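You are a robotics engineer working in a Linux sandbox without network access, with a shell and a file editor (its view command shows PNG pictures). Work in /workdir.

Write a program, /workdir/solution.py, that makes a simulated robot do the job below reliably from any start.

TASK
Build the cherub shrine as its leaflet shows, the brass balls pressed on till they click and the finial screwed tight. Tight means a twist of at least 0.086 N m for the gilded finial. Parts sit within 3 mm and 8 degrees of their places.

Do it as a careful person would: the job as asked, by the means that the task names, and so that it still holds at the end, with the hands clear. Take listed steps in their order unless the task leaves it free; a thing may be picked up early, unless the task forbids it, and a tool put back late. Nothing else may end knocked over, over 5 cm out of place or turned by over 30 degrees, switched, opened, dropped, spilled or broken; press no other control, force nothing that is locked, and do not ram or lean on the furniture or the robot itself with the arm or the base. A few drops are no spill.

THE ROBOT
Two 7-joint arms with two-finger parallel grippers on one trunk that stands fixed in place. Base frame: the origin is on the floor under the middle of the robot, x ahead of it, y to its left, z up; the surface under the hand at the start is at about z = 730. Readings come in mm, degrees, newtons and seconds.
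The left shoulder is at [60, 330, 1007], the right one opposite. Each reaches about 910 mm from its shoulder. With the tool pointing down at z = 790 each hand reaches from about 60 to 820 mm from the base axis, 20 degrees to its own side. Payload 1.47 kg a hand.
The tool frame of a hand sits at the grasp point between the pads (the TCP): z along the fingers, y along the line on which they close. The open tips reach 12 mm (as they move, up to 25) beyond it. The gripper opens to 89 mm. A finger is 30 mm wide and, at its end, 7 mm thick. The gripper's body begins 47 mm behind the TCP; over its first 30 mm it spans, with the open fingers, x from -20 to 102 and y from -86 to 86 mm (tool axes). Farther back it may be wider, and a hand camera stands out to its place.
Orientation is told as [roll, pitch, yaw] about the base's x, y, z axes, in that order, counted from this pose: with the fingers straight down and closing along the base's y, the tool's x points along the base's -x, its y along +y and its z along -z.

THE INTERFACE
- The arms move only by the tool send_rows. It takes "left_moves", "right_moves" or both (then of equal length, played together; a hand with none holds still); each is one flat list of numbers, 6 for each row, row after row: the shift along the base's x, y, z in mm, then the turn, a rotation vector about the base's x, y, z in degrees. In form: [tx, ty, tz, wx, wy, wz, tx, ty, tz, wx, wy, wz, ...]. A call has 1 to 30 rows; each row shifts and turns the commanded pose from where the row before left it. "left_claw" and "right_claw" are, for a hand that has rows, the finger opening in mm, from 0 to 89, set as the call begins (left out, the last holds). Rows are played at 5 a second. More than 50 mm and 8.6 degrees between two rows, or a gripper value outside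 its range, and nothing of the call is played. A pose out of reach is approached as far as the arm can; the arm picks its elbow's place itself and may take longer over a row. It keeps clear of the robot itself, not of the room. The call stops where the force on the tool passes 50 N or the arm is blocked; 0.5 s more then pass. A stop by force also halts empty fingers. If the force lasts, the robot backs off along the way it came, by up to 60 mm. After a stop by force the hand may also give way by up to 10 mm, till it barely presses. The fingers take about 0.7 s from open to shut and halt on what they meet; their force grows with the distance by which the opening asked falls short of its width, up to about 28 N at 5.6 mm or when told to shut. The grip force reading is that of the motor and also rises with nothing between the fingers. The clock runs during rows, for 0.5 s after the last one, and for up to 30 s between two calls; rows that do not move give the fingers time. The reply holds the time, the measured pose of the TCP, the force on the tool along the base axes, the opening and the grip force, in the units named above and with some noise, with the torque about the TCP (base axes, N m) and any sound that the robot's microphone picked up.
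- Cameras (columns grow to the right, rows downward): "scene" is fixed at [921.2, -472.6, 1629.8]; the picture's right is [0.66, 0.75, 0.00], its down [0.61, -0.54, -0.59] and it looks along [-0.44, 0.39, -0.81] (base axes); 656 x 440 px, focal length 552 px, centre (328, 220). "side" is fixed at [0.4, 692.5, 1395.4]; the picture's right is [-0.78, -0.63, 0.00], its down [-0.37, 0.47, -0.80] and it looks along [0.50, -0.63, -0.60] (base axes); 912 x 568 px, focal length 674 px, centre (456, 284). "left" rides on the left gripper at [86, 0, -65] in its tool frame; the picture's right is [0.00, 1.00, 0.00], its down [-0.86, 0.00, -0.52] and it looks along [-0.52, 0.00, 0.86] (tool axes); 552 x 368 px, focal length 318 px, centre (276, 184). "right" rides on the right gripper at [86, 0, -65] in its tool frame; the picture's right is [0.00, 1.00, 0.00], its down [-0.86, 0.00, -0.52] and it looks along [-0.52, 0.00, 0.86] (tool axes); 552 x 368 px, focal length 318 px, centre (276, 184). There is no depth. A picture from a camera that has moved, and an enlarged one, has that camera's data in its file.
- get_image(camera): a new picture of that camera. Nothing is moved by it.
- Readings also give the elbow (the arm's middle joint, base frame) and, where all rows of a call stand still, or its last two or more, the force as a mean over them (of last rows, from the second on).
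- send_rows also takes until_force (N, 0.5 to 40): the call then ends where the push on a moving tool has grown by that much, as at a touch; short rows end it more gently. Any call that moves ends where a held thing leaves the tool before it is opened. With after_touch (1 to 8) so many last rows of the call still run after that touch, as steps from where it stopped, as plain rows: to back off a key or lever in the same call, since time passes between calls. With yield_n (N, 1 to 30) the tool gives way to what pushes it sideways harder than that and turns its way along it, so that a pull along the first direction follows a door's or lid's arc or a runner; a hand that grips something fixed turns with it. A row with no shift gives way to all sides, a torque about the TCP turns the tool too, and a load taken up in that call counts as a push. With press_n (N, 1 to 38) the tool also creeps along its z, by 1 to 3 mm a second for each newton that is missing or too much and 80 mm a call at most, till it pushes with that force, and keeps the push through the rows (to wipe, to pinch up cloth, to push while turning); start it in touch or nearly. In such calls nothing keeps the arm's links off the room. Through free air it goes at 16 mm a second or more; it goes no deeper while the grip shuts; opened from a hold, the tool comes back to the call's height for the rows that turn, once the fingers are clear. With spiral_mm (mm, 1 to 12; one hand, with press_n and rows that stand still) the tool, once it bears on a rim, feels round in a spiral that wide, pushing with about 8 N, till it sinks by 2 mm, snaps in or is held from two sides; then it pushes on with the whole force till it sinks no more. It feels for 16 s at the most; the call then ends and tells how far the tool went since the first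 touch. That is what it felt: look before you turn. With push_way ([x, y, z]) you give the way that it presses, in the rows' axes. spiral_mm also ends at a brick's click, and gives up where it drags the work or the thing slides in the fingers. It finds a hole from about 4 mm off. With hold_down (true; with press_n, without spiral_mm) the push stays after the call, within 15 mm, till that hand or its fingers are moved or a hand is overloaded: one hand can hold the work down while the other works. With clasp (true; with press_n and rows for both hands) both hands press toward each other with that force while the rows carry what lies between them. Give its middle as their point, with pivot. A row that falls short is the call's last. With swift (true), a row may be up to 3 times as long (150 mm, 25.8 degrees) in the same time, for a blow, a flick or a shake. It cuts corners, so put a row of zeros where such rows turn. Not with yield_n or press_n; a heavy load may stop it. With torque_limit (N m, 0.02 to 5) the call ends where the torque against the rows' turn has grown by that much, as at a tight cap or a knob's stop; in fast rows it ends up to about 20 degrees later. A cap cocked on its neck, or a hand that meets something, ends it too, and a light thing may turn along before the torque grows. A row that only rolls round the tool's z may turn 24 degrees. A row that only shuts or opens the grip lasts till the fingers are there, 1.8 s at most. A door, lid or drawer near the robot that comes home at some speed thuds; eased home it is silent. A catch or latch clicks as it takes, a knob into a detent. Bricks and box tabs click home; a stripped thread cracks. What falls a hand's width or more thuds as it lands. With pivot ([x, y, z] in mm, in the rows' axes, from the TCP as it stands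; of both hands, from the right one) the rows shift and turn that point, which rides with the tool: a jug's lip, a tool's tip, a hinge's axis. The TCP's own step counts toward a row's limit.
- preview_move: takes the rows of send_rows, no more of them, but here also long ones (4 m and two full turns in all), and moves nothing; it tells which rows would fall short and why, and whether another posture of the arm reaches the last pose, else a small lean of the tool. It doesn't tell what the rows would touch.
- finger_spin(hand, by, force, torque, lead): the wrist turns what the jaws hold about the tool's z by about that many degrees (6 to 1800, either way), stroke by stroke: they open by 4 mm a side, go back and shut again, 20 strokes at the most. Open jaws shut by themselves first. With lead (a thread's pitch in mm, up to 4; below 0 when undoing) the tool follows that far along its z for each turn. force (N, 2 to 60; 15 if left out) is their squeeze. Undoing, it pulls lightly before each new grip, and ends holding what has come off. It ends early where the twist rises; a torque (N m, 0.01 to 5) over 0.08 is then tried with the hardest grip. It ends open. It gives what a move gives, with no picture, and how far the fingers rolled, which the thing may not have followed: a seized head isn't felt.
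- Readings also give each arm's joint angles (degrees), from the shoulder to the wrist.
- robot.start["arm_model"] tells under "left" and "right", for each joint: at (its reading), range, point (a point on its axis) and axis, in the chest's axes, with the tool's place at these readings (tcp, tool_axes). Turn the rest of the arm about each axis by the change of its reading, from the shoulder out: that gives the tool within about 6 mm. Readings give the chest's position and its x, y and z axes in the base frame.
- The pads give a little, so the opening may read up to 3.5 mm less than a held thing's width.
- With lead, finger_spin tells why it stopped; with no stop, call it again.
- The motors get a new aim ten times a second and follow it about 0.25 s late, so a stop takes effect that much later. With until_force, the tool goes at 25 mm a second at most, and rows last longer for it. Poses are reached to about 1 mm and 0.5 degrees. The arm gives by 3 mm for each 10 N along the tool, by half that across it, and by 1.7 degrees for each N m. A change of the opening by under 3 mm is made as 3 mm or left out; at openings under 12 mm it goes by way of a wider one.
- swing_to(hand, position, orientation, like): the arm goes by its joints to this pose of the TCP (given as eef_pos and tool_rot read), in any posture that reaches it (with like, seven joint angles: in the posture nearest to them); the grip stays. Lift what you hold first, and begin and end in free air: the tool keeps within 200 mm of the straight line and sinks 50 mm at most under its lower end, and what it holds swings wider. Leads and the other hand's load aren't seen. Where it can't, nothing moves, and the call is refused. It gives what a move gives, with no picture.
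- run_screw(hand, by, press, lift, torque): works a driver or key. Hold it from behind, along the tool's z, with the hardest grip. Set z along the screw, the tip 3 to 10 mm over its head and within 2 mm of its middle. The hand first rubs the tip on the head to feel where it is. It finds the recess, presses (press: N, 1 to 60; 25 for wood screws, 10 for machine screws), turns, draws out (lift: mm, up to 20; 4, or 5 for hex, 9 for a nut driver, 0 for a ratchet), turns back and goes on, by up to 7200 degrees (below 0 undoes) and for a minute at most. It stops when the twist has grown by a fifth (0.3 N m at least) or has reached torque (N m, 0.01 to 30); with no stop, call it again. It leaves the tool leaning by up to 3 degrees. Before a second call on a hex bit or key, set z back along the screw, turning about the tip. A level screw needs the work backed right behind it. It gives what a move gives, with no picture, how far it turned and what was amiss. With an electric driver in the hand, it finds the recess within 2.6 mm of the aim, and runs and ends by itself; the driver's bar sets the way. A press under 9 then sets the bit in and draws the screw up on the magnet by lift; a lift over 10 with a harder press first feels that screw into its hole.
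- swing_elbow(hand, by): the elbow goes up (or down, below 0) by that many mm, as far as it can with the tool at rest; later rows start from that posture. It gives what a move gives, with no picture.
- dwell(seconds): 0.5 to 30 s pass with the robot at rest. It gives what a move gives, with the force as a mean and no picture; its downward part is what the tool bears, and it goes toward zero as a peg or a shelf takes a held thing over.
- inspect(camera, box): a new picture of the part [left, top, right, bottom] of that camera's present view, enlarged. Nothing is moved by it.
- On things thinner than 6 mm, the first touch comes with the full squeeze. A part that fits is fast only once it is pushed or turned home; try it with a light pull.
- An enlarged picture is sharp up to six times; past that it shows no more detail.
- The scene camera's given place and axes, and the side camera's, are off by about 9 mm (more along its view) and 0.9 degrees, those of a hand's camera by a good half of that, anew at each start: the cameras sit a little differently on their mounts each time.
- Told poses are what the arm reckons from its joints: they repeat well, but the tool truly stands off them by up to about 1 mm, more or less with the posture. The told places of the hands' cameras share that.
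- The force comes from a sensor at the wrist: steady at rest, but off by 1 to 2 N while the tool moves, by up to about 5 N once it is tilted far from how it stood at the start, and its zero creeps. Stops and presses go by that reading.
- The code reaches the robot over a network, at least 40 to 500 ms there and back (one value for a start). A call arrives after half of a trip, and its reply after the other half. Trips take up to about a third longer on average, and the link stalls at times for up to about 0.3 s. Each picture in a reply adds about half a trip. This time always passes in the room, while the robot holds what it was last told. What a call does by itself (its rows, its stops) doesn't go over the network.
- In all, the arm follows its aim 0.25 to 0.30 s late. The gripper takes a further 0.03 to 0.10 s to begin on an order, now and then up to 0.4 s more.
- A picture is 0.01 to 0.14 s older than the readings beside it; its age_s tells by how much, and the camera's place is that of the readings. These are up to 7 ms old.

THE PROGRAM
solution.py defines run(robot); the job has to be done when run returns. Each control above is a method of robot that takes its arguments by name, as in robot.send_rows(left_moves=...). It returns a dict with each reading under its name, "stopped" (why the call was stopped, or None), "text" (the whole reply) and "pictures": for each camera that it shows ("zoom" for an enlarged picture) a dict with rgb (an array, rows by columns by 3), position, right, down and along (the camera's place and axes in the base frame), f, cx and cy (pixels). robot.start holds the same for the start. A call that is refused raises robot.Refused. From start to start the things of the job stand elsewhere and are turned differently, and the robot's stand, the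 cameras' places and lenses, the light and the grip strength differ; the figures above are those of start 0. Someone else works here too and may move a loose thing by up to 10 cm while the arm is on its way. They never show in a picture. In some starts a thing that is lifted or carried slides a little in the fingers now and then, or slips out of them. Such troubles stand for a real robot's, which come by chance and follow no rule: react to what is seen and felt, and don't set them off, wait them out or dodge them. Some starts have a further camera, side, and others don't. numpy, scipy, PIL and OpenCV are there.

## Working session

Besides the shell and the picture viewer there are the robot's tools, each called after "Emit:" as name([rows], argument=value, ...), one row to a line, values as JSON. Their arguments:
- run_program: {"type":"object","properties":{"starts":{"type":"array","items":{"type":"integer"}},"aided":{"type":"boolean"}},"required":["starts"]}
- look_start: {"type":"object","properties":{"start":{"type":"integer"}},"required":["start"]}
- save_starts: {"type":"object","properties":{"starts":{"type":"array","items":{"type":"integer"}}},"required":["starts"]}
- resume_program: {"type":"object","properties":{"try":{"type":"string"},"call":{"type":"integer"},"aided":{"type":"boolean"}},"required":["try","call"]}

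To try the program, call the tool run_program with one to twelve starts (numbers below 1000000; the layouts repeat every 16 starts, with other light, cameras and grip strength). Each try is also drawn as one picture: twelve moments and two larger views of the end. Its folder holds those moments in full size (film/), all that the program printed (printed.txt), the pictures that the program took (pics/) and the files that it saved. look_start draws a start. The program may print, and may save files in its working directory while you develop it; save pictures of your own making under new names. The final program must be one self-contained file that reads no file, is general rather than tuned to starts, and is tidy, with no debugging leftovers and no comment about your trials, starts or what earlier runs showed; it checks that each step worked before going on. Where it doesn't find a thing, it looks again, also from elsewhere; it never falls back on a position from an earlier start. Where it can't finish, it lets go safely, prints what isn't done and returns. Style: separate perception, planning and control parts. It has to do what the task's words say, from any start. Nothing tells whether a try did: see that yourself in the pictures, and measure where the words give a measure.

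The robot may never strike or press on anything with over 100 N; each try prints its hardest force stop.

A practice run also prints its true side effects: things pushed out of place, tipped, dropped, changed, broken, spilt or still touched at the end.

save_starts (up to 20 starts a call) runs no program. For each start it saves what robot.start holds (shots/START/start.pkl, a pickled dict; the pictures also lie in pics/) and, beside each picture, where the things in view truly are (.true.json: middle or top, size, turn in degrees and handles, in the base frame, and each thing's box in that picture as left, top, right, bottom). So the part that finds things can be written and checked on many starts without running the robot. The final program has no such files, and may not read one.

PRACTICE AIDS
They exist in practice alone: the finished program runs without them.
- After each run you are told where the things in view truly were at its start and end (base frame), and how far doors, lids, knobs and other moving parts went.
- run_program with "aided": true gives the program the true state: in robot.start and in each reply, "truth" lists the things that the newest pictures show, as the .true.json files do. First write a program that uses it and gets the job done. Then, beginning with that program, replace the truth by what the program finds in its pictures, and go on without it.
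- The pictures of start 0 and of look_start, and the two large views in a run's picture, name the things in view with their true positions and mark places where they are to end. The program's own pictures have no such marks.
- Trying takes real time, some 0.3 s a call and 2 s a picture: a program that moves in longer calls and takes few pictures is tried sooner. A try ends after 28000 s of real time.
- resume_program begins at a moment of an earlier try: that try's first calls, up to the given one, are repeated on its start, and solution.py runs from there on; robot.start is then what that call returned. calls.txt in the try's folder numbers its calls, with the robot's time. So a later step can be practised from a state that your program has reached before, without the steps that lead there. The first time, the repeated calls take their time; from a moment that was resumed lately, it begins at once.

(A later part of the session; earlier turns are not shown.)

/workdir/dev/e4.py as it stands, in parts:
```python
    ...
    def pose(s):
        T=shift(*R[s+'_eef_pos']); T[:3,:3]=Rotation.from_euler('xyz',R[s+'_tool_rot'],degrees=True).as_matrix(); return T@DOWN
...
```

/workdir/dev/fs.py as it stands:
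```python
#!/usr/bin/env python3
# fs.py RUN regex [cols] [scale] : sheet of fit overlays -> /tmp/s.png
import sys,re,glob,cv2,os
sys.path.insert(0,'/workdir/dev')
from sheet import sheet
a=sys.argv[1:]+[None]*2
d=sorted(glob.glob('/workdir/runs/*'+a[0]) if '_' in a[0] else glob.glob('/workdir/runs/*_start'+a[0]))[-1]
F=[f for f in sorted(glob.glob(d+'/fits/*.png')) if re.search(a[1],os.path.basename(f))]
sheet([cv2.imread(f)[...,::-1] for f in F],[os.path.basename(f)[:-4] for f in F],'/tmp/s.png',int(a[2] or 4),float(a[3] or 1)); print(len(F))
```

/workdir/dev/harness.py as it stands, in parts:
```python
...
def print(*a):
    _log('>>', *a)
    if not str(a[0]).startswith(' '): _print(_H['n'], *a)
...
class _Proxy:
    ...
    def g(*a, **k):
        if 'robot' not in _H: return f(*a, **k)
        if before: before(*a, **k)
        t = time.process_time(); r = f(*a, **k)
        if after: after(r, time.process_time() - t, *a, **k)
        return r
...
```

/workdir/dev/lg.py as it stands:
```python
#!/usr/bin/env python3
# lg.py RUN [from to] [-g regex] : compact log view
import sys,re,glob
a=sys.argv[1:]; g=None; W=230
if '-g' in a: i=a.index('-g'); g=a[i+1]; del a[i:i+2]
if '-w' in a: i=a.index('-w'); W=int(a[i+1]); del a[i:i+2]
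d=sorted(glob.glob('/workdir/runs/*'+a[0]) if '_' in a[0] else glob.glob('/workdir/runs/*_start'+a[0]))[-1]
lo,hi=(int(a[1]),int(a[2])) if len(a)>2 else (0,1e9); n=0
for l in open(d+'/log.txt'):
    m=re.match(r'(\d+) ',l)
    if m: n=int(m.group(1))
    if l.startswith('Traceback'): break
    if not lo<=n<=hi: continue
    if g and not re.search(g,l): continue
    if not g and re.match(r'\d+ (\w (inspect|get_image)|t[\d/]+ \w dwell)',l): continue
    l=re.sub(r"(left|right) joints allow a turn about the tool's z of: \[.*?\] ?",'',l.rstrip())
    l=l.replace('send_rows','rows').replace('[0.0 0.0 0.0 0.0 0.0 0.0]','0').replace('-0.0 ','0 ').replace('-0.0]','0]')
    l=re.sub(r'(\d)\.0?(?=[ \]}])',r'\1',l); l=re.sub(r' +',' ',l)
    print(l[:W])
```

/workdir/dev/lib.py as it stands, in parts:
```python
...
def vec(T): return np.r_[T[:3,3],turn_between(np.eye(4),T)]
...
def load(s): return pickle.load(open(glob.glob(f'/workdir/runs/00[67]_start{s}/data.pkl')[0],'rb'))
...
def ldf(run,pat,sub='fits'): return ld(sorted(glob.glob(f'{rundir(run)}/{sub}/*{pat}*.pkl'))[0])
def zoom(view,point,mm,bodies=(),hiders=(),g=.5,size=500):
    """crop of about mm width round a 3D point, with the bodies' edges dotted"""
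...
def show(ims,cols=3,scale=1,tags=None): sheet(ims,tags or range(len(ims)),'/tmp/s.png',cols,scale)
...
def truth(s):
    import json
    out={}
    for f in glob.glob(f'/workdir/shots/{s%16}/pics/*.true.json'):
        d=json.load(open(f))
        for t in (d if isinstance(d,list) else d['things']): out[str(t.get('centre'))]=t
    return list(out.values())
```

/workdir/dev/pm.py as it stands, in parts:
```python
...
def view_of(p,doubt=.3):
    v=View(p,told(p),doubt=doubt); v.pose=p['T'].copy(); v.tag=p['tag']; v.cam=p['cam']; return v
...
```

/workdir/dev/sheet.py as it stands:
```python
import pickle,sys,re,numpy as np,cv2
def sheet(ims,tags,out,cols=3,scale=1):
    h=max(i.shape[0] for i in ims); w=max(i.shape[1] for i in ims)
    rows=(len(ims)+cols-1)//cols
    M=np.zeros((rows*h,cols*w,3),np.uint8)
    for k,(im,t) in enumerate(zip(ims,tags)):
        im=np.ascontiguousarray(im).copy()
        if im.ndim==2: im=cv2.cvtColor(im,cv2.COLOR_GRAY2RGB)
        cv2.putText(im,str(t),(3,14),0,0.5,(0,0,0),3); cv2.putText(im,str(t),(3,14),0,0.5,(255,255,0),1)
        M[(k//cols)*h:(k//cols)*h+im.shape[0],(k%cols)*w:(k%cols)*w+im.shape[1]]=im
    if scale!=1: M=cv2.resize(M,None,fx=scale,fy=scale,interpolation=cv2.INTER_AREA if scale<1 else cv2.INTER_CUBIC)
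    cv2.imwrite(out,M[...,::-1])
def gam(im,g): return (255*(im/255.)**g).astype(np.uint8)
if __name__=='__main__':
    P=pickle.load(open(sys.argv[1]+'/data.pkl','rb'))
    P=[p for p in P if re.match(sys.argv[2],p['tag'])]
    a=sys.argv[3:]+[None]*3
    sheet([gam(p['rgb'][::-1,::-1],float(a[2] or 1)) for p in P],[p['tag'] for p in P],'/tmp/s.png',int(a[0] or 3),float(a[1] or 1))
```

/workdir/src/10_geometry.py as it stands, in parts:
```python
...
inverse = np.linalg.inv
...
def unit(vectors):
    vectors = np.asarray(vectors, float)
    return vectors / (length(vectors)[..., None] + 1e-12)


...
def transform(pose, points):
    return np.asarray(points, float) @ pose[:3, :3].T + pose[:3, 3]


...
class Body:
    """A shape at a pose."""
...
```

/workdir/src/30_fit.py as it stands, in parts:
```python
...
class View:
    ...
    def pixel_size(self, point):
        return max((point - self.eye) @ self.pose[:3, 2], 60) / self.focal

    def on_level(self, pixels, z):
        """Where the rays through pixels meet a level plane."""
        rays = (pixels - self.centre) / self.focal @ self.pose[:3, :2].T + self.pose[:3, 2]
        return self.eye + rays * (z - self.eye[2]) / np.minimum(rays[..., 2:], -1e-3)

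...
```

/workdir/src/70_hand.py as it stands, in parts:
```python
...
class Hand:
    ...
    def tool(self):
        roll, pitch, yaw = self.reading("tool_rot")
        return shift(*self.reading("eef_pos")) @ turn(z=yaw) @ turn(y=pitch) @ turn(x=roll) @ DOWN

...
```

```bash
cd /workdir; python3 dev/lg.py 021_start10 208 346 -g "FIT|peck|MOVE|CK|>>" -w 170; python3 dev/fs.py 021_start10 "0221_075|0225_081|0230_083|0244_088|0248_094|0310_098|0314_104|0344_106|0248_095" 3
```

```text
 FIT 0212_071_pick_wing sup 0.56 ext 112 moved [-1.61 -2.15 0.27 0 0 0.25]
 FIT 0212_072_pick_wing sup 0.38 ext 127 moved [ 0.72 -3.43 0.21 0 -0 -1.54]
CK 216 seat wing
 FIT 0220_073_follow_host_plinth sup 0.81 ext 1620 moved [ 1.99 1.76 0 -0 -0 -0 ]
 FIT 0220_074_follow_host_plinth sup 0.80 ext 1628 moved [ 2.23 1.93 0 -0 -0 -0 ]
 FIT 0221_075_fit_held_wing sup 0.49 ext 96 moved [-0.67 0.19 -0.04 -0.16 0.08 0.06]
 FIT 0221_076_fit_held_wing sup 0.39 ext 93 moved [ 6.34 0.24 0.31 0.16 -1.39 0.52]
 FIT 0221_077_fit_held_wing sup 0.48 ext 94 moved [ 9.62 0.28 -4.95 -0.13 -1.68 0.81]
 FIT 0221_078_fit_held_wing sup 0.55 ext 84 moved [-0.18 0.28 -1.65 -0.41 -1.78 0.15]
 FIT 0222_079_follow_host_case sup 0.59 ext 591 moved [-0.26 -0.99 -0 0 0 0.56]
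 FIT 0222_080_follow_host_case sup 0.59 ext 594 moved [-0.29 -1.04 -0 0 0 0.58]
 FIT 0225_081_fit_held_wing sup 0.56 ext 77 moved [ 0.05 0.01 0.02 -0.09 -0.14 0.01]
 FIT 0225_082_follow_host_case sup 0.62 ext 736 moved [-0.45 -0.04 -0 0 0 0.05]
CK 225 insert wing
>> peck wing IN [-0.5 -0.3 1.09 -0.16 -0.16 -0.22]
 FIT 0230_083_glance_at_wing sup 0.77 ext 171 moved [ 0.32 -1 0 -0 0 0.08]
CK 230 do wing
MOVE right wing [610, -171, 774] up1 s0.69 -> [505 89 914] cost 0.4 w 5.6 lean 4 0.0
 FIT 0235_084_pick_wing sup 0.73 ext 195 moved [-3.06 -0.58 0.46 0.07 1.45 -1.13]
 FIT 0235_085_pick_wing sup 0.70 ext 94 moved [ 0.1 -1.78 0.03 -0.35 -0.04 -0.06]
CK 239 seat wing
 FIT 0243_086_follow_host_plinth sup 0.70 ext 289 moved [-0.23 -1.43 -0 -0 -0 0.13]
 FIT 0243_087_follow_host_plinth sup 0.70 ext 289 moved [-0.33 -1.83 -0 -0 -0 0.02]
 FIT 0244_088_fit_held_wing sup 0.52 ext 77 moved [ 0.07 0.07 0.77 -0.08 3.29 0.03]
 FIT 0244_089_fit_held_wing sup 0.40 ext 122 moved [ 15.06 0.45 -4.31 0.7 -20.06 -0.3 ]
 FIT 0244_090_fit_held_wing sup 0.55 ext 78 moved [-0.13 0.05 1.11 -0.06 4.27 0.07]
 FIT 0244_091_fit_held_wing sup 0.56 ext 77 moved [-0.23 -0.02 0.37 -0.05 0.08 0.02]
 FIT 0245_092_follow_host_case sup 0.57 ext 614 moved [ 0.37 0.92 -0 -0 0 -0.25]
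 FIT 0245_093_follow_host_case sup 0.58 ext 615 moved [ 0.38 0.96 -0 -0 0 -0.26]
 FIT 0248_094_fit_held_wing sup 0.63 ext 77 moved [-0.11 -0.06 0.07 0.15 0.36 0.09]
 FIT 0248_095_follow_host_case sup 0.59 ext 769 moved [-0.01 -0.12 -0 -0 0 0.01]
CK 248 insert wing
>> peck wing rim [ -0.01 -0.51 -14.28 -0.05 0.16 -0.1 ]
>> peck wing rim [ 0.19 0.19 -14.18 0.05 -0.13 0.08]
>> peck wing rim [ -0.41 0.29 -14.18 0.15 -0.13 0.08]
>> peck wing rim [ -0.81 -0.01 -14.28 0.15 -0.13 0.08]
>> peck wing rim [ 0.39 -0.81 -14.08 0.15 -0.13 0.08]
>> peck wing rim [ -0.41 1.19 -14.18 0.15 -0.13 -0.02]
>> peck wing rim [ -0.51 -1.21 -14.28 -0.05 0.26 0.01]
>> peck wing rim [ 0.19 0.99 -14.28 -0.24 -0.34 0.07]
>> peck wing rim [ -0.91 0.19 -14.18 0.25 -0.13 0.08]
>> Step 13: the wing doesn't go into its seat.
CK 305 recover
CK 306 do wing
CK 306 seat wing
 FIT 0309_096_follow_host_plinth sup 0.66 ext 286 moved [ 0.24 -0.64 -0 -0 -0 0.02]
 FIT 0309_097_follow_host_plinth sup 0.67 ext 282 moved [ 0.24 -0.88 -0 -0 -0 -0.03]
 FIT 0310_098_fit_held_wing sup 0.56 ext 76 moved [-0.89 -0.03 -0.13 -0.09 -0.55 0.08]
 FIT 0310_099_fit_held_wing sup 0.42 ext 119 moved [ 14.02 0.36 -5.14 0.63 -24.03 -0.22]
 FIT 0310_100_fit_held_wing sup 0.54 ext 94 moved [ 6.66 0.05 7.32 -0.24 -22.99 0.02]
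 FIT 0310_101_fit_held_wing sup 0.55 ext 84 moved [-0.01 -0.01 0.23 -0 -0.3 0.03]
 FIT 0311_102_follow_host_case sup 0.57 ext 611 moved [ 0.07 1.15 -0 -0 0 0 ]
 FIT 0311_103_follow_host_case sup 0.58 ext 609 moved [ 0.07 1.2 -0 -0 0 0.01]
 FIT 0314_104_fit_held_wing sup 0.61 ext 72 moved [ 0.18 -0.1 0.02 -0.05 0.08 0.12]
 FIT 0314_105_follow_host_case sup 0.58 ext 765 moved [-0.15 -0.29 -0 -0 0 0.03]
CK 314 insert wing
>> peck wing rim [ 0.04 -0.47 -14.01 0.28 0.13 -0.2 ]
>> peck wing rim [ -0.36 -0.37 -14.01 0.28 0.13 -0.2 ]
>> peck wing rim [ 0.24 -2.07 -14.11 0.28 0.03 0.2 ]
>> peck wing IN [ 0.74 1.63 -0.91 0.07 0.52 0.22]
 FIT 0344_106_glance_at_wing sup 0.58 ext 191 moved [-0.16 -1.6 0 -0 0 -0.53]
CK 344 do cog
MOVE left cog [589, 160, 748] up1 s0.41 -> [503 4 927] cost 0 w 16 lean 0 0.0
9
```

View /tmp/s.png

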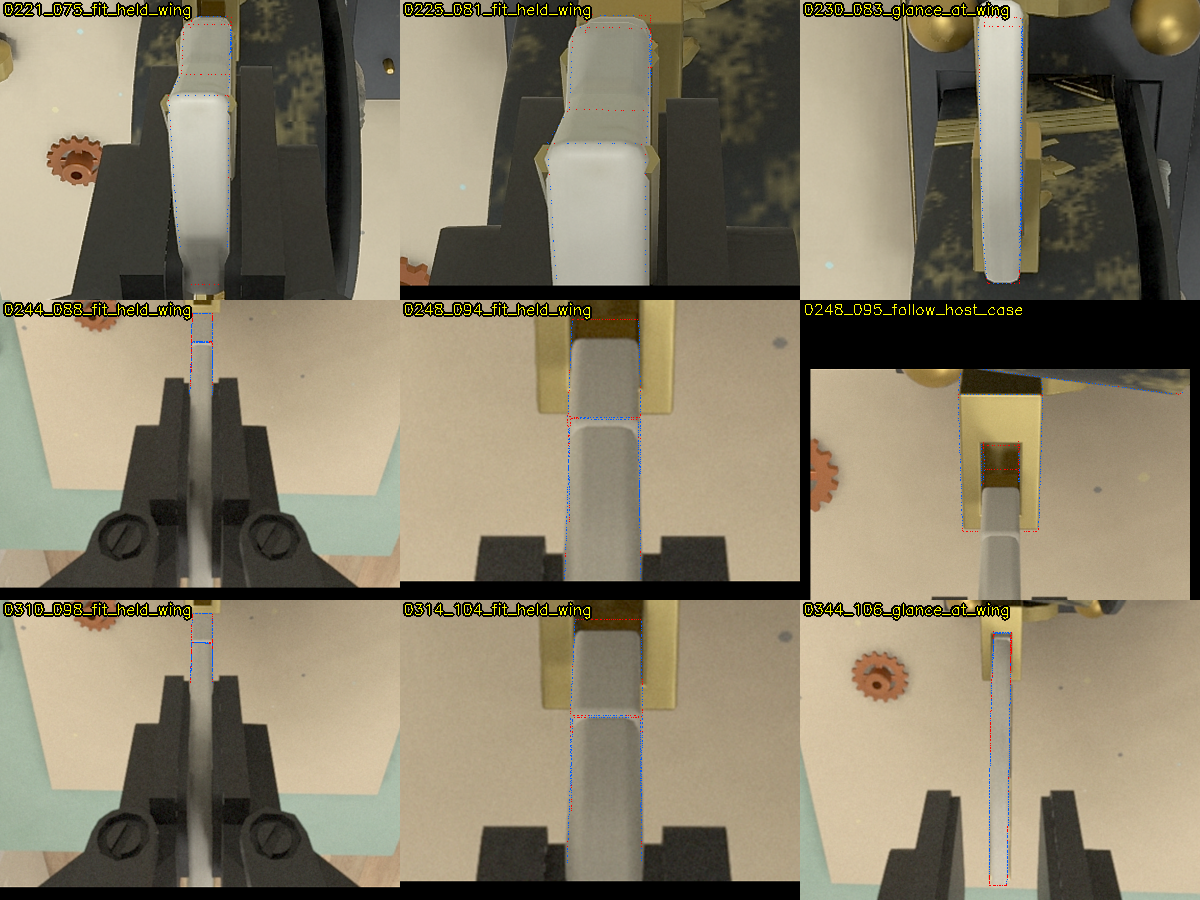

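```bash
cd /workdir/dev; cat > /tmp/x.py <<'E'
from lib import *
ims=[]
for a,b in (('0248_094','0248_095'),('0314_104','0314_105'),('0225_081','0225_082')):
    body,views,sl,re,hid,kw,res=ldf('021_start10',a)
    cb,cv_,sl2,re2,hid2,kw2,res2=ldf('021_start10',b)
    v=cv_[-1]; tool=v.pose@inverse(views[0].pose)
    w=Body(body.shape,tool@res.pose); c=Body(cb.shape,res2.pose)
    print(vec(tool),vec(res.pose),'eye',v.eye, 'case',vec(c.pose), 'wing in case', vec(inverse(c.pose)@w.pose))
    side=np.sign((inverse(c.pose)@w.pose)[0,3])
    ims.append(zoom(v,transform(c.pose,(59*side,4,98)),45,[c,w],size=600,g=.8))
body,views,sl,re,hid,kw,res=ldf('021_start10','0245_093')
c=Body(body.shape,res.pose)
ims.append(zoom(views[-1],transform(c.pose,(-59,4,98)),60,[c],size=600,g=.8))
show(ims,2)
E
python3 - < /tmp/x.py; cd ..; python3 dev/lg.py 021_start10 328 343 -w 200
```

```text
[ 506.     74.    952.2  -126.96  124.45    3.55] [  14.03    0.03   48.09    0.19 -176.35   -0.1 ] eye [ 506.7   -17.34 1018.6 ] case [503.31   3.59 796.13  -0.     0.   -89.03] wing in case [ -58.99    3.84  107.27    0.78    0.03 -179.95]
[ 506.3    73.8   951.7  -126.77  124.56    3.38] [  13.06    0.07   48.2     0.49 -176.82    0.11] eye [ 506.64  -17.51 1018.14] case [503.48   3.61 796.13  -0.     0.   -89.03] wing in case [-59.72   4.01 106.72  -0.09   0.01 179.72]
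[ 508.8   -67.3   953.5  -128.27  126.      0.12] [-13.23   0.32  50.34 179.75   0.11   0.1 ] eye [ 507.   -157.99 1021.9 ] case [503.27   4.57 796.13  -0.     0.   -88.8 ] wing in case [ 58.57   3.81 107.07  -0.17   0.26  -0.25]
328 t915/1321 r rows {moves: 1x[-0.3 -0.1 0.1 0.1 0.1 -0.2]} -> [505.3 75.9 945.7] [0.2 -3.4 91] F[0.3 0 1.3] g6.1
329 t916/1322 r rows {moves: 1x[0.3 -0.6 0.2 -0.1 -0.2 0.2]} -> [505 74.4 946.7] [-0.1 -2.9 91.6] F[0.1 0.1 1.1] g6.1
330 t918/1323 r rows {moves: 1x[0.5 0.3 -0.4 0.2 0 -0.2]} -> [505.9 75.1 946.2] [-0.2 -3 91] F[0.3 0.2 1.2] g6.1
331 t920/1328 r rows {until_force: 3 moves: 15x[0 0 -18.7 0 0 0]} -> [506 75.2 943.1] [-0.1 -2.9 91.1] F[0.1 -0.2 2.2] g6.1 T[0.02 0 0.02] stopped in row 7 (right hand): TOUCH
>> peck wing rim [ 0.24 -2.07 -14.11 0.28 0.03 0.2 ]
332 t921/1331 r rows {moves: 2x[0 0 4 0 0 0]} -> [505.5 74.8 947.9] [-0.2 -3 91] F[0.1 -0.1 0.9] g6.1
333 t922/1332 r rows {moves: 1x[0.3 -3.7 -1.9 0.2 0.1 0.3]} -> [506.3 71.6 945.6] [0.1 -3.4 91.5] F[-0.1 0 1.1] g6.1
334 t923/1333 r rows {moves: 1x[-0.3 -0.3 0.2 -0.1 -0.1 -0.1]} -> [506.1 71.5 945.3] [0.2 -3.4 91.5] F[-0.2 0.1 1.1] g6.1
335 t924/1334 r rows {moves: 1x[-0.2 -0.2 0.4 -0.1 -0.2 -0.1]} -> [505.5 71 945.6] [-0.2 -3 91.1] F[0.2 -0.1 0.8] g6.1
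336 t924/1335 r rows {moves: 1x[0.2 0.1 0.2 0.1 0.1 0.1]} -> [505.9 70.6 945.6] [-0.2 -3 91.1] F[0.2 -0.1 1.1] g6.1
337 t925/1336 r rows {moves: 1x[-0.1 0.3 0.2 0.1 0.1 0.1]} -> [506.6 71 946.4] [0.2 -3.4 91.5] F[0.1 -0.1 1.3] g6.1
338 t926/1338 r rows {moves: 1x[-0.5 0.1 -0.2 -0.1 -0.2 -0.1]} -> [504.9 71.3 946.2] [-0.2 -3 91.6] F[-0.1 0.1 1.2] g6.1
339 t927/1339 r rows {moves: 1x[0.5 -0.1 -0.1 0.1 0.1 -0.2]} -> [506.4 71.4 946.2] [0.2 -3.3 91] F[-0.1 0 1.2] g6.1
340 t928/1340 r rows {moves: 1x[-0.4 -0.2 -0.1 -0.1 -0.2 0.2]} -> [504.9 70.6 946.1] [-0.5 -3.2 91.1] F[0.3 0 1] g6.1
341 t932/1356 r rows {until_force: 3 moves: 15x[0 0 -18.6 0 0 0]} -> [505.5 71.5 929.9] [-0.6 -3.1 91.1] F[0.2 0.3 1.7] g6.1 T[-0.08 -0.02 0.04] stopped in row 15 (right hand): TOUCH
>> peck wing IN [ 0.74 1.63 -0.91 0.07 0.52 0.22]
342 t934/1359 r rows {moves: 2x0 claw: 16.6} -> [505.5 71.5 929.9] [-0.5 -3.1 91.1] F[-0.1 0 1.4] g16.7
343 t936/1361 r rows {moves: 6x[-0.5 -3.8 69.9 0 0 0]} -> [504.8 67.1 1000.8] [-0.6 -3.1 91.1] F[0.2 0.1 1.5] g16.7
```

View /tmp/s.png

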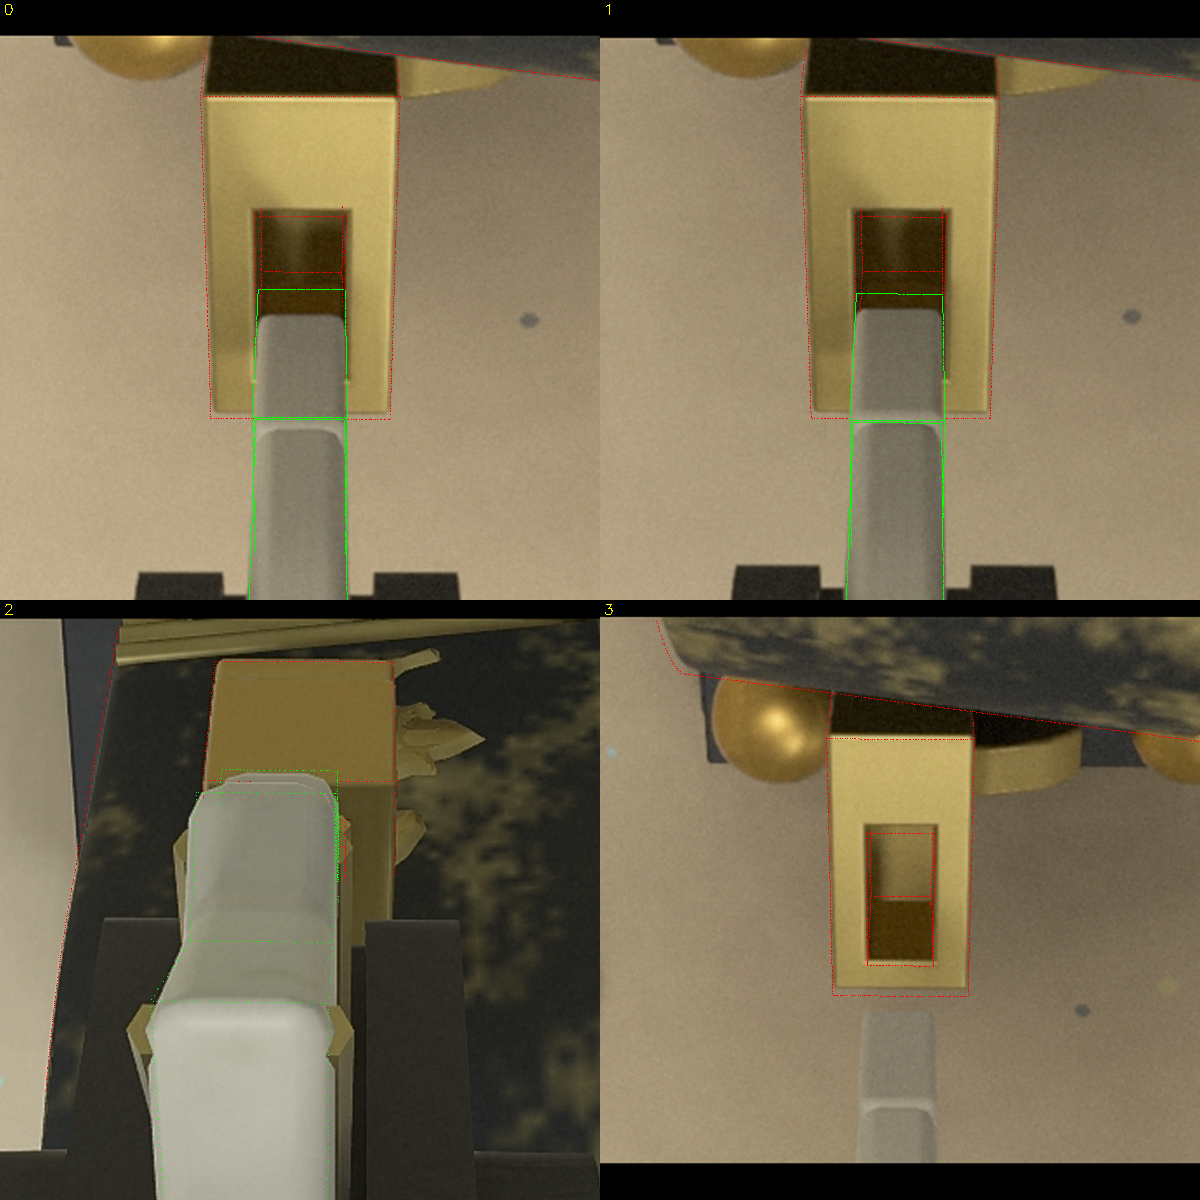

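```bash
cd /workdir/dev; cat pm.py | head -70; sed -n 95,284p ../src/10_geometry.py
```

```text
"""parametric models + joint fit of dims, poses and camera mounts"""
from lib import *
from base import rpy
def rod(r,z0,z1,x,y,c=1.2,d=1.5): return Lathe([(0,z0),(r,z0),(r,z1-d),(r-c,z1),(0,z1)],shift(x,y),sides=24)
def box(w,d,z0,z1,x=0,y=0,**k): return Prism(rectangle(w,d,x,y),z0,z1,**k)
def plinth(bw=190,bd=140,bh=10,gw=185,gd=135,gh=12,w=180,d=130,h=20,rx=68,ry=50,rf=-10,rr=2.4,rt=70,px=66,py=-50,pr=2,pt=27,sw=37.4,sd=9.4,sy=-52):
    return Shape(box(bw,bd,0,bh),box(gw,gd,bh,gh),box(w,d,gh,h,holes=[rectangle(sw,sd,0,sy)]),*[rod(rr,h,rt,s*rx,y) for s in(-1,1) for y in(ry,rf)],*[rod(pr,h,pt,s*px,py,.8,1) for s in(-1,1)])
def deck(w=164,d=84,h=12,fl=4,rw=97,rd=52,ry=8,sw=95.4,sd=10.4,sy=-26,hr=3.2,hx=70,hy=30,li=72,lo=80,lw=14,ls=24,lt=30,lm=28.3):
    H=[oval(2*hr,2*hr,a*hx,b*hy) for a in(-1,1) for b in(-1,1)]
    L=[(-lw,h),(lw,h),(lw,ls),(lw/2,lm),(0,lt),(-lw/2,lm),(-lw,ls)]
    return Shape(box(w,d,0,h,holes=[rectangle(rw,rd,0,ry),rectangle(sw,sd,0,sy)]+H),box(110,76,0,fl,drawn=False),*[Prism(L,li,lo,pose=turn(z=a)@turn(x=90)) for a in(90,-90)])
def case(fw=94,ft=121,bw=86,bt=117,d=25,so=70,si=42,sw=13,sy=2,sb=80,st=98,hw=15.2,hd=7.2,hx=59,cr=10,cz=122,cb=120,cy=0,ur=2.8,ut=148):
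    S=[plate(arch(fw,0,ft),-d,-d+.01),plate(arch(bw,0,bt),d-.01,d),plate(arch(bw,0,bt),-d,d,drawn=False)]
    return Shape(*S,*[box(so-si,sw,sb,st,s*(so+si)/2,sy,holes=[rectangle(hw,hd,s*hx,sy)]) for s in(-1,1)],Lathe([(0,cb),(cr,cb),(cr,cz),(0,cz)],shift(y=cy)),rod(ur,cz,ut,0,cy,1,1))
def leg(r=10.5,e=4,n=8.6,nz=6,b1=9.9,b=10.4,h=30,hr=2.9,c=.4):
    half=[(hr,0),(r-c,0),(r,1),(r,e),(n,nz),(b1,10.5)]
    return Shape(Lathe(half+[(b,h/2)]+[(a,h-z) for a,z in half[::-1]]))
def finial(r=12.8,c=.6,h=12,n=3.8,nz=19,b=5.3,bz=23,t=.8,tz=33.3,hr=3.2):
    return Shape(Lathe([(0,12),(hr,12),(hr,0),(r-c,0),(r,1.5),(r,h),(n,nz),(b,bz),(t,tz),(0,tz)]))
def cup(r=11,fr=11,fz=1.7,s=6,sz=5,s2=7,s2z=9,bz=11,h=23,ch=8.3,br=7.4,fl=13):
    return Shape(Lathe([(0,7.5),(2.4,7.5),(2.4,0),(fr,0),(fr,fz),(s,sz),(s2,s2z),(r,bz),(r,h),(ch,h),(br,h-1),(br,fl),(0,fl)]))
def ball(c=7.5,cz=2,r1=9,z1=5.5,r2=9.8,z2=9,r3=9.8,z3=13,r4=8,z4=17.5,r5=4.5,z5=20.3,h=21.2):
    return Shape(Lathe([(0,10),(2.5,10),(2.5,0),(c,0),(c,cz),(r1,z1),(r2,z2),(r3,z3),(r4,z4),(r5,z5),(0,h)]))
def candle(r=7,z1=40.5,r2=5,z2=43.5,z3=45,h=49):
    return Shape(Lathe([(0,0),(r,0),(r,z1),(r2,z2),(.5,z3),(.5,h),(0,h)]))
def cog(r=16,ri=10.5,t=3,hr=7.7,h=12,b=3.3,c=.7):
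    return Shape(Lathe([(ri,0),(r,0),(r,t),(ri,t)]),Lathe([(b,0),(hr,0),(hr,h-c),(hr-c,h),(b,h)]))
def medal(w=56,h=32,cz=28,t=2.5,tw=36,td=8,th=13,gw=52,gh=29,iw=47.5,ih=26,gt=3.2):
    return Shape(plate(oval(w,h,0,cz,40),-t,t),box(tw,td,0,th),plate(oval(gw,gh,0,cz,40),-gt,-t,holes=[oval(iw,ih,0,cz,40)]))
def panel(w=94,h=131,f=-1.7,b=1.7,fw=94,fd=9,fh=8):
    return Shape(plate(arch(w,fh,h),f,b),box(fw,fd,0,fh),plate(oval(80,70,0,50),-10,0,drawn=False))
W0=np.array([(-32,14.2),(-19,13.6),(-9.5,16.2),(-4.2,13.7),(-.5,20.3),(7.5,21.3),(8.8,27.5),(18,30.7),(18.2,37.3),(27.7,43.8),(25.8,49.8),(35,64.2),(15.5,61.5),(-4.7,57.5),(-19.5,48.7),(-29.2,33.3)])
W0=(W0-(-26.1,.35))@turn(z=3)[:2,:2].T
def wing(t=2.5,tw=14,td=6,th=14,**k):
    return Shape(plate([(k.get('x%d'%i,x),k.get('z%d'%i,z)) for i,(x,z) in enumerate(W0)],-t,t),box(tw,td,0,th))
def stand(w=50,d=20,h=8,hw=37,hd=9): return Shape(box(w,d,0,h,holes=[rectangle(hw,hd)]))
def oldfingers(gap=88.7,inner=1.3,outer=6,w=15,tip=0,c=3.5,bw=7.5,bo=12,bt=8,ln=38):
    z=np.sqrt(55**2-((gap-18)/2)**2)-30+tip; a=np.linspace(0,np.pi/2,5)
    cor=np.c_[w-c+c*np.cos(a),z-c+c*np.sin(a)]
    O=np.r_[[(-w,z-ln),(w,z-ln)],cor,cor[::-1]*(-1,1)]; g=gap/2
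    a=np.linspace(0,np.pi,9); Bk=np.r_[[(-bw,z-ln-8),(bw,z-ln-8)],np.c_[bw*np.cos(a),z-bt-bw+bw*np.sin(a)]]
    return Shape(*[s for y in(1,-1) for s in(plate(O,*sorted((y*(g+inner),y*(g+outer)))),plate(Bk,*sorted((y*(g+outer),y*(g+bo)))))])
import inspect
def defaults(fn):
    d={k:v.default for k,v in inspect.signature(fn).parameters.items() if v.default is not inspect._empty}
    if fn is wing:
        for i,(x,z) in enumerate(W0): d['x%d'%i]=x; d['z%d'%i]=z
    return d
def view_of(p,doubt=.3):
    v=View(p,told(p),doubt=doubt); v.pose=p['T'].copy(); v.tag=p['tag']; v.cam=p['cam']; return v
def draw(view,bodies,hiders=(),g=.65,crop=None,n=700):
    im=gam(view.rgb,g); k=1; o=np.zeros(2)
    if crop:
        uv=view.project(np.concatenate([b.corners for b in bodies])); lo,hi=np.maximum(uv.min(0),0),np.minimum(uv.max(0),im.shape[1::-1]); c=(lo+hi)/2
        k=min(crop[0]/(hi-lo+16)[0],crop[1]/(hi-lo+16)[1]); o=np.array(crop)/2-k*c
        im=cv2.warpAffine(im,np.c_[k*np.eye(2),o],crop,flags=cv2.INTER_CUBIC)
    for b in bodies:
        t=Trace(b,view,[x for x in list(bodies)+list(hiders) if x is not b],n); t.search(b.pose,.25); s=t.support(b.pose)
        for u,q in zip(view.project(t.origins)*k+o,s):
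            u=np.round(u).astype(int)
            if 0<=u[0]<im.shape[1] and 0<=u[1]<im.shape[0]: im[u[1],u[0]]=(0,60,255) if q>.4 else (255,0,0)
    return im[::-1,::-1]
def joint(items,free_cam=False,spreads=(1.2,.8,.6,.4,.3,.25,.2,.2,.2),n=900,dsig=1.5):
    """items: dict(fn,dims,free,pose,slack,views,hiders)"""
    views=list({id(v):v for it in items for v in it['views']}.values()); drift={id(v):np.zeros(3) for v in views}; cams=sorted({v.cam for v in views})
    idx={};sig=[];N=0
    def add(k,s):
        nonlocal N; idx[k]=np.arange(N,N+len(s)); N+=len(s); sig.extend(s)
    for i,it in enumerate(items):
        it['dims']={**defaults(it['fn']),**it.get('dims',{})}
        grid = axes[0] + 1j * axes[1][:, None]
        nearest, winding = np.full(grid.shape, 1e9 + 0j), 0.0
        for start, end in zip(self.starts @ (1, 1j), self.ends @ (1, 1j)):
            away = grid - start - np.clip(((grid - start) / (end - start)).real, 0, 1) * (end - start)
            nearest = np.where(abs(away) < abs(nearest), away, nearest)
            winding = winding + np.angle((end - grid) * np.conj(start - grid))
        signed = np.where(winding > np.pi, -1, 1) * abs(nearest)
        return np.dstack([signed, nearest.real, nearest.imag]).astype(np.float32)

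    def distance(self, places):
        inside = np.minimum(np.maximum(places, self.low), self.high)
        values = interpolate(self._table, (inside - self.low) / self.cell)
        away = places - inside + values[:, 1:]
        return np.where(values[:, 0] < 11, values[:, 0],
                        np.maximum(values[:, 0], np.hypot(away[:, 0], away[:, 1])))


class Prism:
    """A section drawn out along z.

    Like every solid it has `edges`, each with two ends and the normals of its two faces.
    """

    def __init__(self, outline, bottom, top, holes=(), pose=np.eye(4), drawn=True):
        self.section, self.bottom, self.top = Section(outline, holes), bottom, top
        self.pose, self.into, self.drawn = pose, inverse(pose), drawn
        section = self.section

        def at(places, z):
            return np.c_[places, np.full(len(places), z)]

        walls = at(section.normals, 0)
        rims = [np.stack([at(section.starts, z), at(section.ends, z), walls, 0 * walls + UP * way], 1)
                for z, way in ((bottom, -1), (top, 1))]
        posts = np.stack([at(section.starts, bottom), at(section.starts, top), walls,
                          at(section.normals_before, 0)], 1)
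        self.edges = np.concatenate(rims + [posts])

    def distance(self, points):
        points = transform(self.into, points)
        across = self.section.distance(points[:, :2])
        along = np.maximum(self.bottom - points[:, 2], points[:, 2] - self.top)
        return np.where((across > 0) & (along > 0), np.hypot(across, along), np.maximum(across, along))


class Lathe:
    """A profile of (radius, height) corners turned about z."""

    def __init__(self, profile, pose=np.eye(4), drawn=True, sides=36):
        self.section = section = Section(profile)
        self.pose, self.into, self.drawn = pose, inverse(pose), drawn

        def at(places, step):
            angles = (np.arange(sides)[:, None] + step) * 2 * np.pi / sides
            return np.stack([places[:, 0] * np.cos(angles), places[:, 0] * np.sin(angles),
                             places[:, 1] + 0 * angles], -1).reshape(-1, 3)

        rings = np.stack([at(section.starts, 0), at(section.starts, 1),
                          at(section.normals, 0.5), at(section.normals_before, 0.5)], 1)
        ribs = np.stack([at(section.starts, 0), at(section.ends, 0),
                         at(section.normals, -0.5), at(section.normals, 0.5)], 1)
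        edges = np.concatenate([rings, ribs])
        self.edges = edges[length(edges[:, :2, :2]).max(1) > 1e-6]

    def distance(self, points):
        points = transform(self.into, points)
        points[:, 1] = np.hypot(points[:, 0], points[:, 1])
        return self.section.distance(points[:, 1:])


class Taper:
    """The convex solid between two like outlines in (x, z), one at y = front and one at y = back."""

    def __init__(self, front_outline, back_outline, front, back):
        self.pose, self.into, self.drawn = np.eye(4), np.eye(4), True
        near, far = np.insert(front_outline, 1, front, axis=1), np.insert(back_outline, 1, back, axis=1)
        walls = unit(np.cross(far - near, np.roll(near, -1, 0) - near))
        backward = 0 * walls + (0, 1, 0)
        self.edges = np.concatenate([np.stack([near, np.roll(near, -1, 0), walls, -backward], 1),
                                     np.stack([far, np.roll(far, -1, 0), walls, backward], 1),
                                     np.stack([near, far, walls, np.roll(walls, 1, 0)], 1)])
        self._normals = np.r_[walls, [(0, -1, 0), (0, 1, 0)]]
        self._offsets = np.r_[(walls * near).sum(1), -front, back]

    def distance(self, points):
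        return (transform(self.into, points) @ self._normals.T - self._offsets).max(1)


def plate(outline, front, back, holes=(), drawn=True):
    """An upright prism: its outline is in (x, z) and it reaches from y = front to back."""
    return Prism(outline, -back, -front, holes, turn(x=90), drawn)


class Shape:
    """A rigid body made of solids."""

    def __init__(self, *solids):
        self.solids = solids
        placed = [solid.edges @ solid.pose[:3, :3].T + np.outer((1, 1, 0, 0), solid.pose[:3, 3])
                  for solid in solids]
        self.corners = np.concatenate(placed)[:, 0]
        self.edges = np.concatenate([edges for edges, solid in zip(placed, solids) if solid.drawn])
        self.sharp = angle_between(self.edges[:, 2], self.edges[:, 3]) > 50
        self.low, self.high = self.corners.min(0), self.corners.max(0)
        self.middle = (self.low + self.high) / 2
        self.radius = length(self.corners - self.middle).max()
        self.hulls = [edges[:, 0] for edges in placed]

    def distance(self, points):
        return np.min([solid.distance(points) for solid in self.solids], axis=0)

    def contour(self, eye, count):
        """Evenly spread points on the edges that face an eye.

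        Gives the points, the edges' directions, their outward normals and the points'
        spacing. What hides the points is not considered.
        """
        starts, ends, first, second = self.edges.transpose(1, 0, 2)
        sight = unit(eye - (starts + ends) / 2)
        facing = np.array([(first * sight).sum(1) > 0, (second * sight).sum(1) > 0])
        rim = facing[0] != facing[1]
        sizes = length(np.cross(ends - starts, sight)) * (rim | self.sharp & facing[0])
        run = np.cumsum(sizes)
        marks = (np.arange(count) + np.random.default_rng(0).random(count)) * run[-1] / count
        index = np.searchsorted(run, marks)
        along = (ends - starts)[index]
        points = ends[index] - along * ((run[index] - marks) / sizes[index])[:, None]
        return points, unit(along), unit(first[index] + second[index]), run[-1] / count

    def hides(self, points, eye):
        """Which points this shape hides from an eye."""
        ways = unit(eye - points) + 1e-9
        spans = np.array([(self.low - points) / ways, (self.high - points) / ways])
        gone = np.maximum(spans.min(0).max(1), 0)
        limit = np.minimum(spans.max(0).min(1), length(eye - points))
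        hidden = np.zeros(len(points), bool)
        live = np.flatnonzero(gone < limit)
        while len(live):
            room = self.distance(points[live] + ways[live] * gone[live, None])
            hidden[live] = room < 0
            gone[live] += room + np.minimum(0.5 + 0.2 * gone[live], 2.5)
            live = live[(room >= 0) & (gone[live] < limit[live])]
        return hidden


@dataclass(eq=False)
class Body:
    """A shape at a pose."""

    shape: Shape
    pose: np.ndarray

    @property
    def middle(self):
        return transform(self.pose, self.shape.middle)

    @property
    def corners(self):
        return transform(self.pose, self.shape.corners)

    @property
    def bounds(self):
        half = abs(self.pose[:3, :3]) @ (self.shape.high - self.shape.low) / 2
        return self.middle - half, self.middle + half

    def distance(self, points, within=np.inf):
        """Signed distances; beyond `within` they are only lower bounds."""
        points = transform(inverse(self.pose), points)
        room = length(np.maximum(np.maximum(self.shape.low - points, points - self.shape.high), 0))
        near = room < within
        if near.any():
            room[near] = self.shape.distance(points[near])
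        return room

    def hides(self, points, eye):
        if not (length(np.cross(unit(points - eye), self.middle - eye)) < self.shape.radius).any():
            return np.zeros(len(points), bool)
        into = inverse(self.pose)
        return self.shape.hides(transform(into, points), transform(into, eye))


def joined(bodies):
    """One shape made of several bodies."""
    solids = []
    for body in bodies:
        for solid in map(copy.copy, body.shape.solids):
            solid.pose = body.pose @ solid.pose
            solid.into = inverse(solid.pose)
            solids.append(solid)
    return Shape(*solids)
```

```bash
cd /workdir/dev; cat > /tmp/x.py <<'E'
from lib import *
# side-ish close views of wings: from all pick / glance / follow_host views
c=[]
for f in sorted(glob.glob('/workdir/runs/*/fits/*pick_wing.pkl')):
    try: g,views,hid,reach=ld(f)
    except Exception as e: continue
    t=g[0]; v=views[0]; e=transform(inverse(t.pose),v.eye)-(10,0,20)
    c.append((abs(unit(e)[1]),f,e,v.pixel_size(t.middle)))
for x in sorted(c,key=lambda x:-x[0])[:6]: print(x)
for r in ('003','004'):
    D=pickle.load(open(glob.glob(f'/workdir/runs/{r}_start0/data.pkl')[0],'rb'))
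    P=D['pics'] if isinstance(D,dict) else D
    print(r,[p['tag'] for p in P])
E
python3 - < /tmp/x.py; ls /workdir/dev; grep -l wing /workdir/dev/*.py
```

```text
(np.float64(0.04018763586096915), '/workdir/runs/010_start1/fits/0399_124_pick_wing.pkl', array([107.65,   8.52, 182.48]), np.float64(0.3296792305178839))
(np.float64(0.03901917848302479), '/workdir/runs/018_start4/fits/0438_120_pick_wing.pkl', array([-48.52,   6.87, 169.07]), np.float64(0.21235889113696202))
(np.float64(0.030319200555369567), '/workdir/runs/018_start4/fits/0414_109_pick_wing.pkl', array([102.79,   6.06, 171.24]), np.float64(0.3256702975892055))
(np.float64(0.02527576448575449), '/workdir/runs/010_start8/fits/0384_128_pick_wing.pkl', array([ 99.33,   5.18, 179.06]), np.float64(0.3279310840956678))
(np.float64(0.0174876979511652), '/workdir/runs/021_start10/fits/0212_071_pick_wing.pkl', array([ 92.59,  -3.36, 168.4 ]), np.float64(0.20052825827821455))
(np.float64(0.01479497009931469), '/workdir/runs/010_start1/fits/0399_123_pick_wing.pkl', array([-90.16,  -2.91, 174.98]), np.float64(0.3300616079173391))
003 ['cal0', 'cal1', 'cal2', 'cal3', 'cal4', 'cal5', 'cal6', 'cal7', 'fing89', 'fing70', 'fing50', 'fing30', 'fing15', 'fing0', 'leg0', 'leg1', 'leg2', 'finial0', 'finial1', 'finial2', 'lleg0', 'lleg1', 'lleg2', 'cog0', 'cog1', 'cog2', 'cup0', 'cup1', 'cup2', 'deck0', 'deck1', 'deck2', 'deck3', 'deck4', 'plinth0', 'plinth1', 'plinth2', 'plinth3', 'plinth4', 'case0', 'case1', 'case2', 'case3', 'case4']
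004 ['ball0', 'ball1', 'candle0', 'candle1', 'med0', 'med1', 'med2', 'med3', 'wing0', 'wing1', 'wing2', 'wing3', 'panel0', 'panel1', 'panel2', 'rack0', 'rack1', 'rack2', 'rack3', 'leafall', 'leaf0', 'leaf1', 'leaf2', 'leaf3', 'hand0', 'tip0', 'arm0', 'hand1', 'tip1', 'arm1', 'hand2', 'tip2', 'hand3', 'tip3', 'hand4', 'tip4', 'hand5', 'tip5']
C0.pkl
C1.pkl
ba.py
ba0.py
base.py
cal0.pkl
e1.py
e2.py
e3.py
e4.py
ed.py
fs.py
harness.py
lg.py
lib.py
mk.sh
mounts.pkl
pm.py
sc16.pkl
sc17.pkl
sc18.pkl
sc19.pkl
sc20.pkl
sc21.pkl
sc22.pkl
sc23.pkl
sc24.pkl
sc25.pkl
sc26.pkl
sc27.pkl
sc28.pkl
sc29.pkl
sc30.pkl
sc31.pkl
sheet.py
sv0.pkl
sv1.pkl
sv10.pkl
sv11.pkl
sv2.pkl
sv3.pkl
sv4.pkl
sv5.pkl
t_find.py
t_plan.py
t_rest.py
t_stock.py
x1.py
/workdir/dev/e2.py
/workdir/dev/e4.py
/workdir/dev/harness.py
/workdir/dev/pm.py
/workdir/dev/t_find.py
```

```bash
cd /workdir/dev; cat > /tmp/x.py <<'E'
from pm import *
for n in ('C0','C1'):
    C=pickle.load(open(n+'.pkl','rb')); print(n,type(C), list(C)[:5] if isinstance(C,dict) else len(C))
C=pickle.load(open('C1.pkl','rb'))
P=C if isinstance(C,dict) else {p['tag']:p for p in C}
V=[view_of(P['wing%d'%i]) for i in range(4)]
for v in V: print(v.eye, v.focal, v.on_level(np.array([276.,184]),770))
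print([t for t in truth(0) if 'wing' in t['name']])
show([gam(v.rgb,.8) for v in V],2)
E
python3 - < /tmp/x.py
```

```text
C0 <class 'dict'> ['left', 'right']
C1 <class 'dict'> ['left', 'right']Traceback (most recent call last):
  File "<stdin>", line 6, in <module>
KeyError: 'wing0'
```

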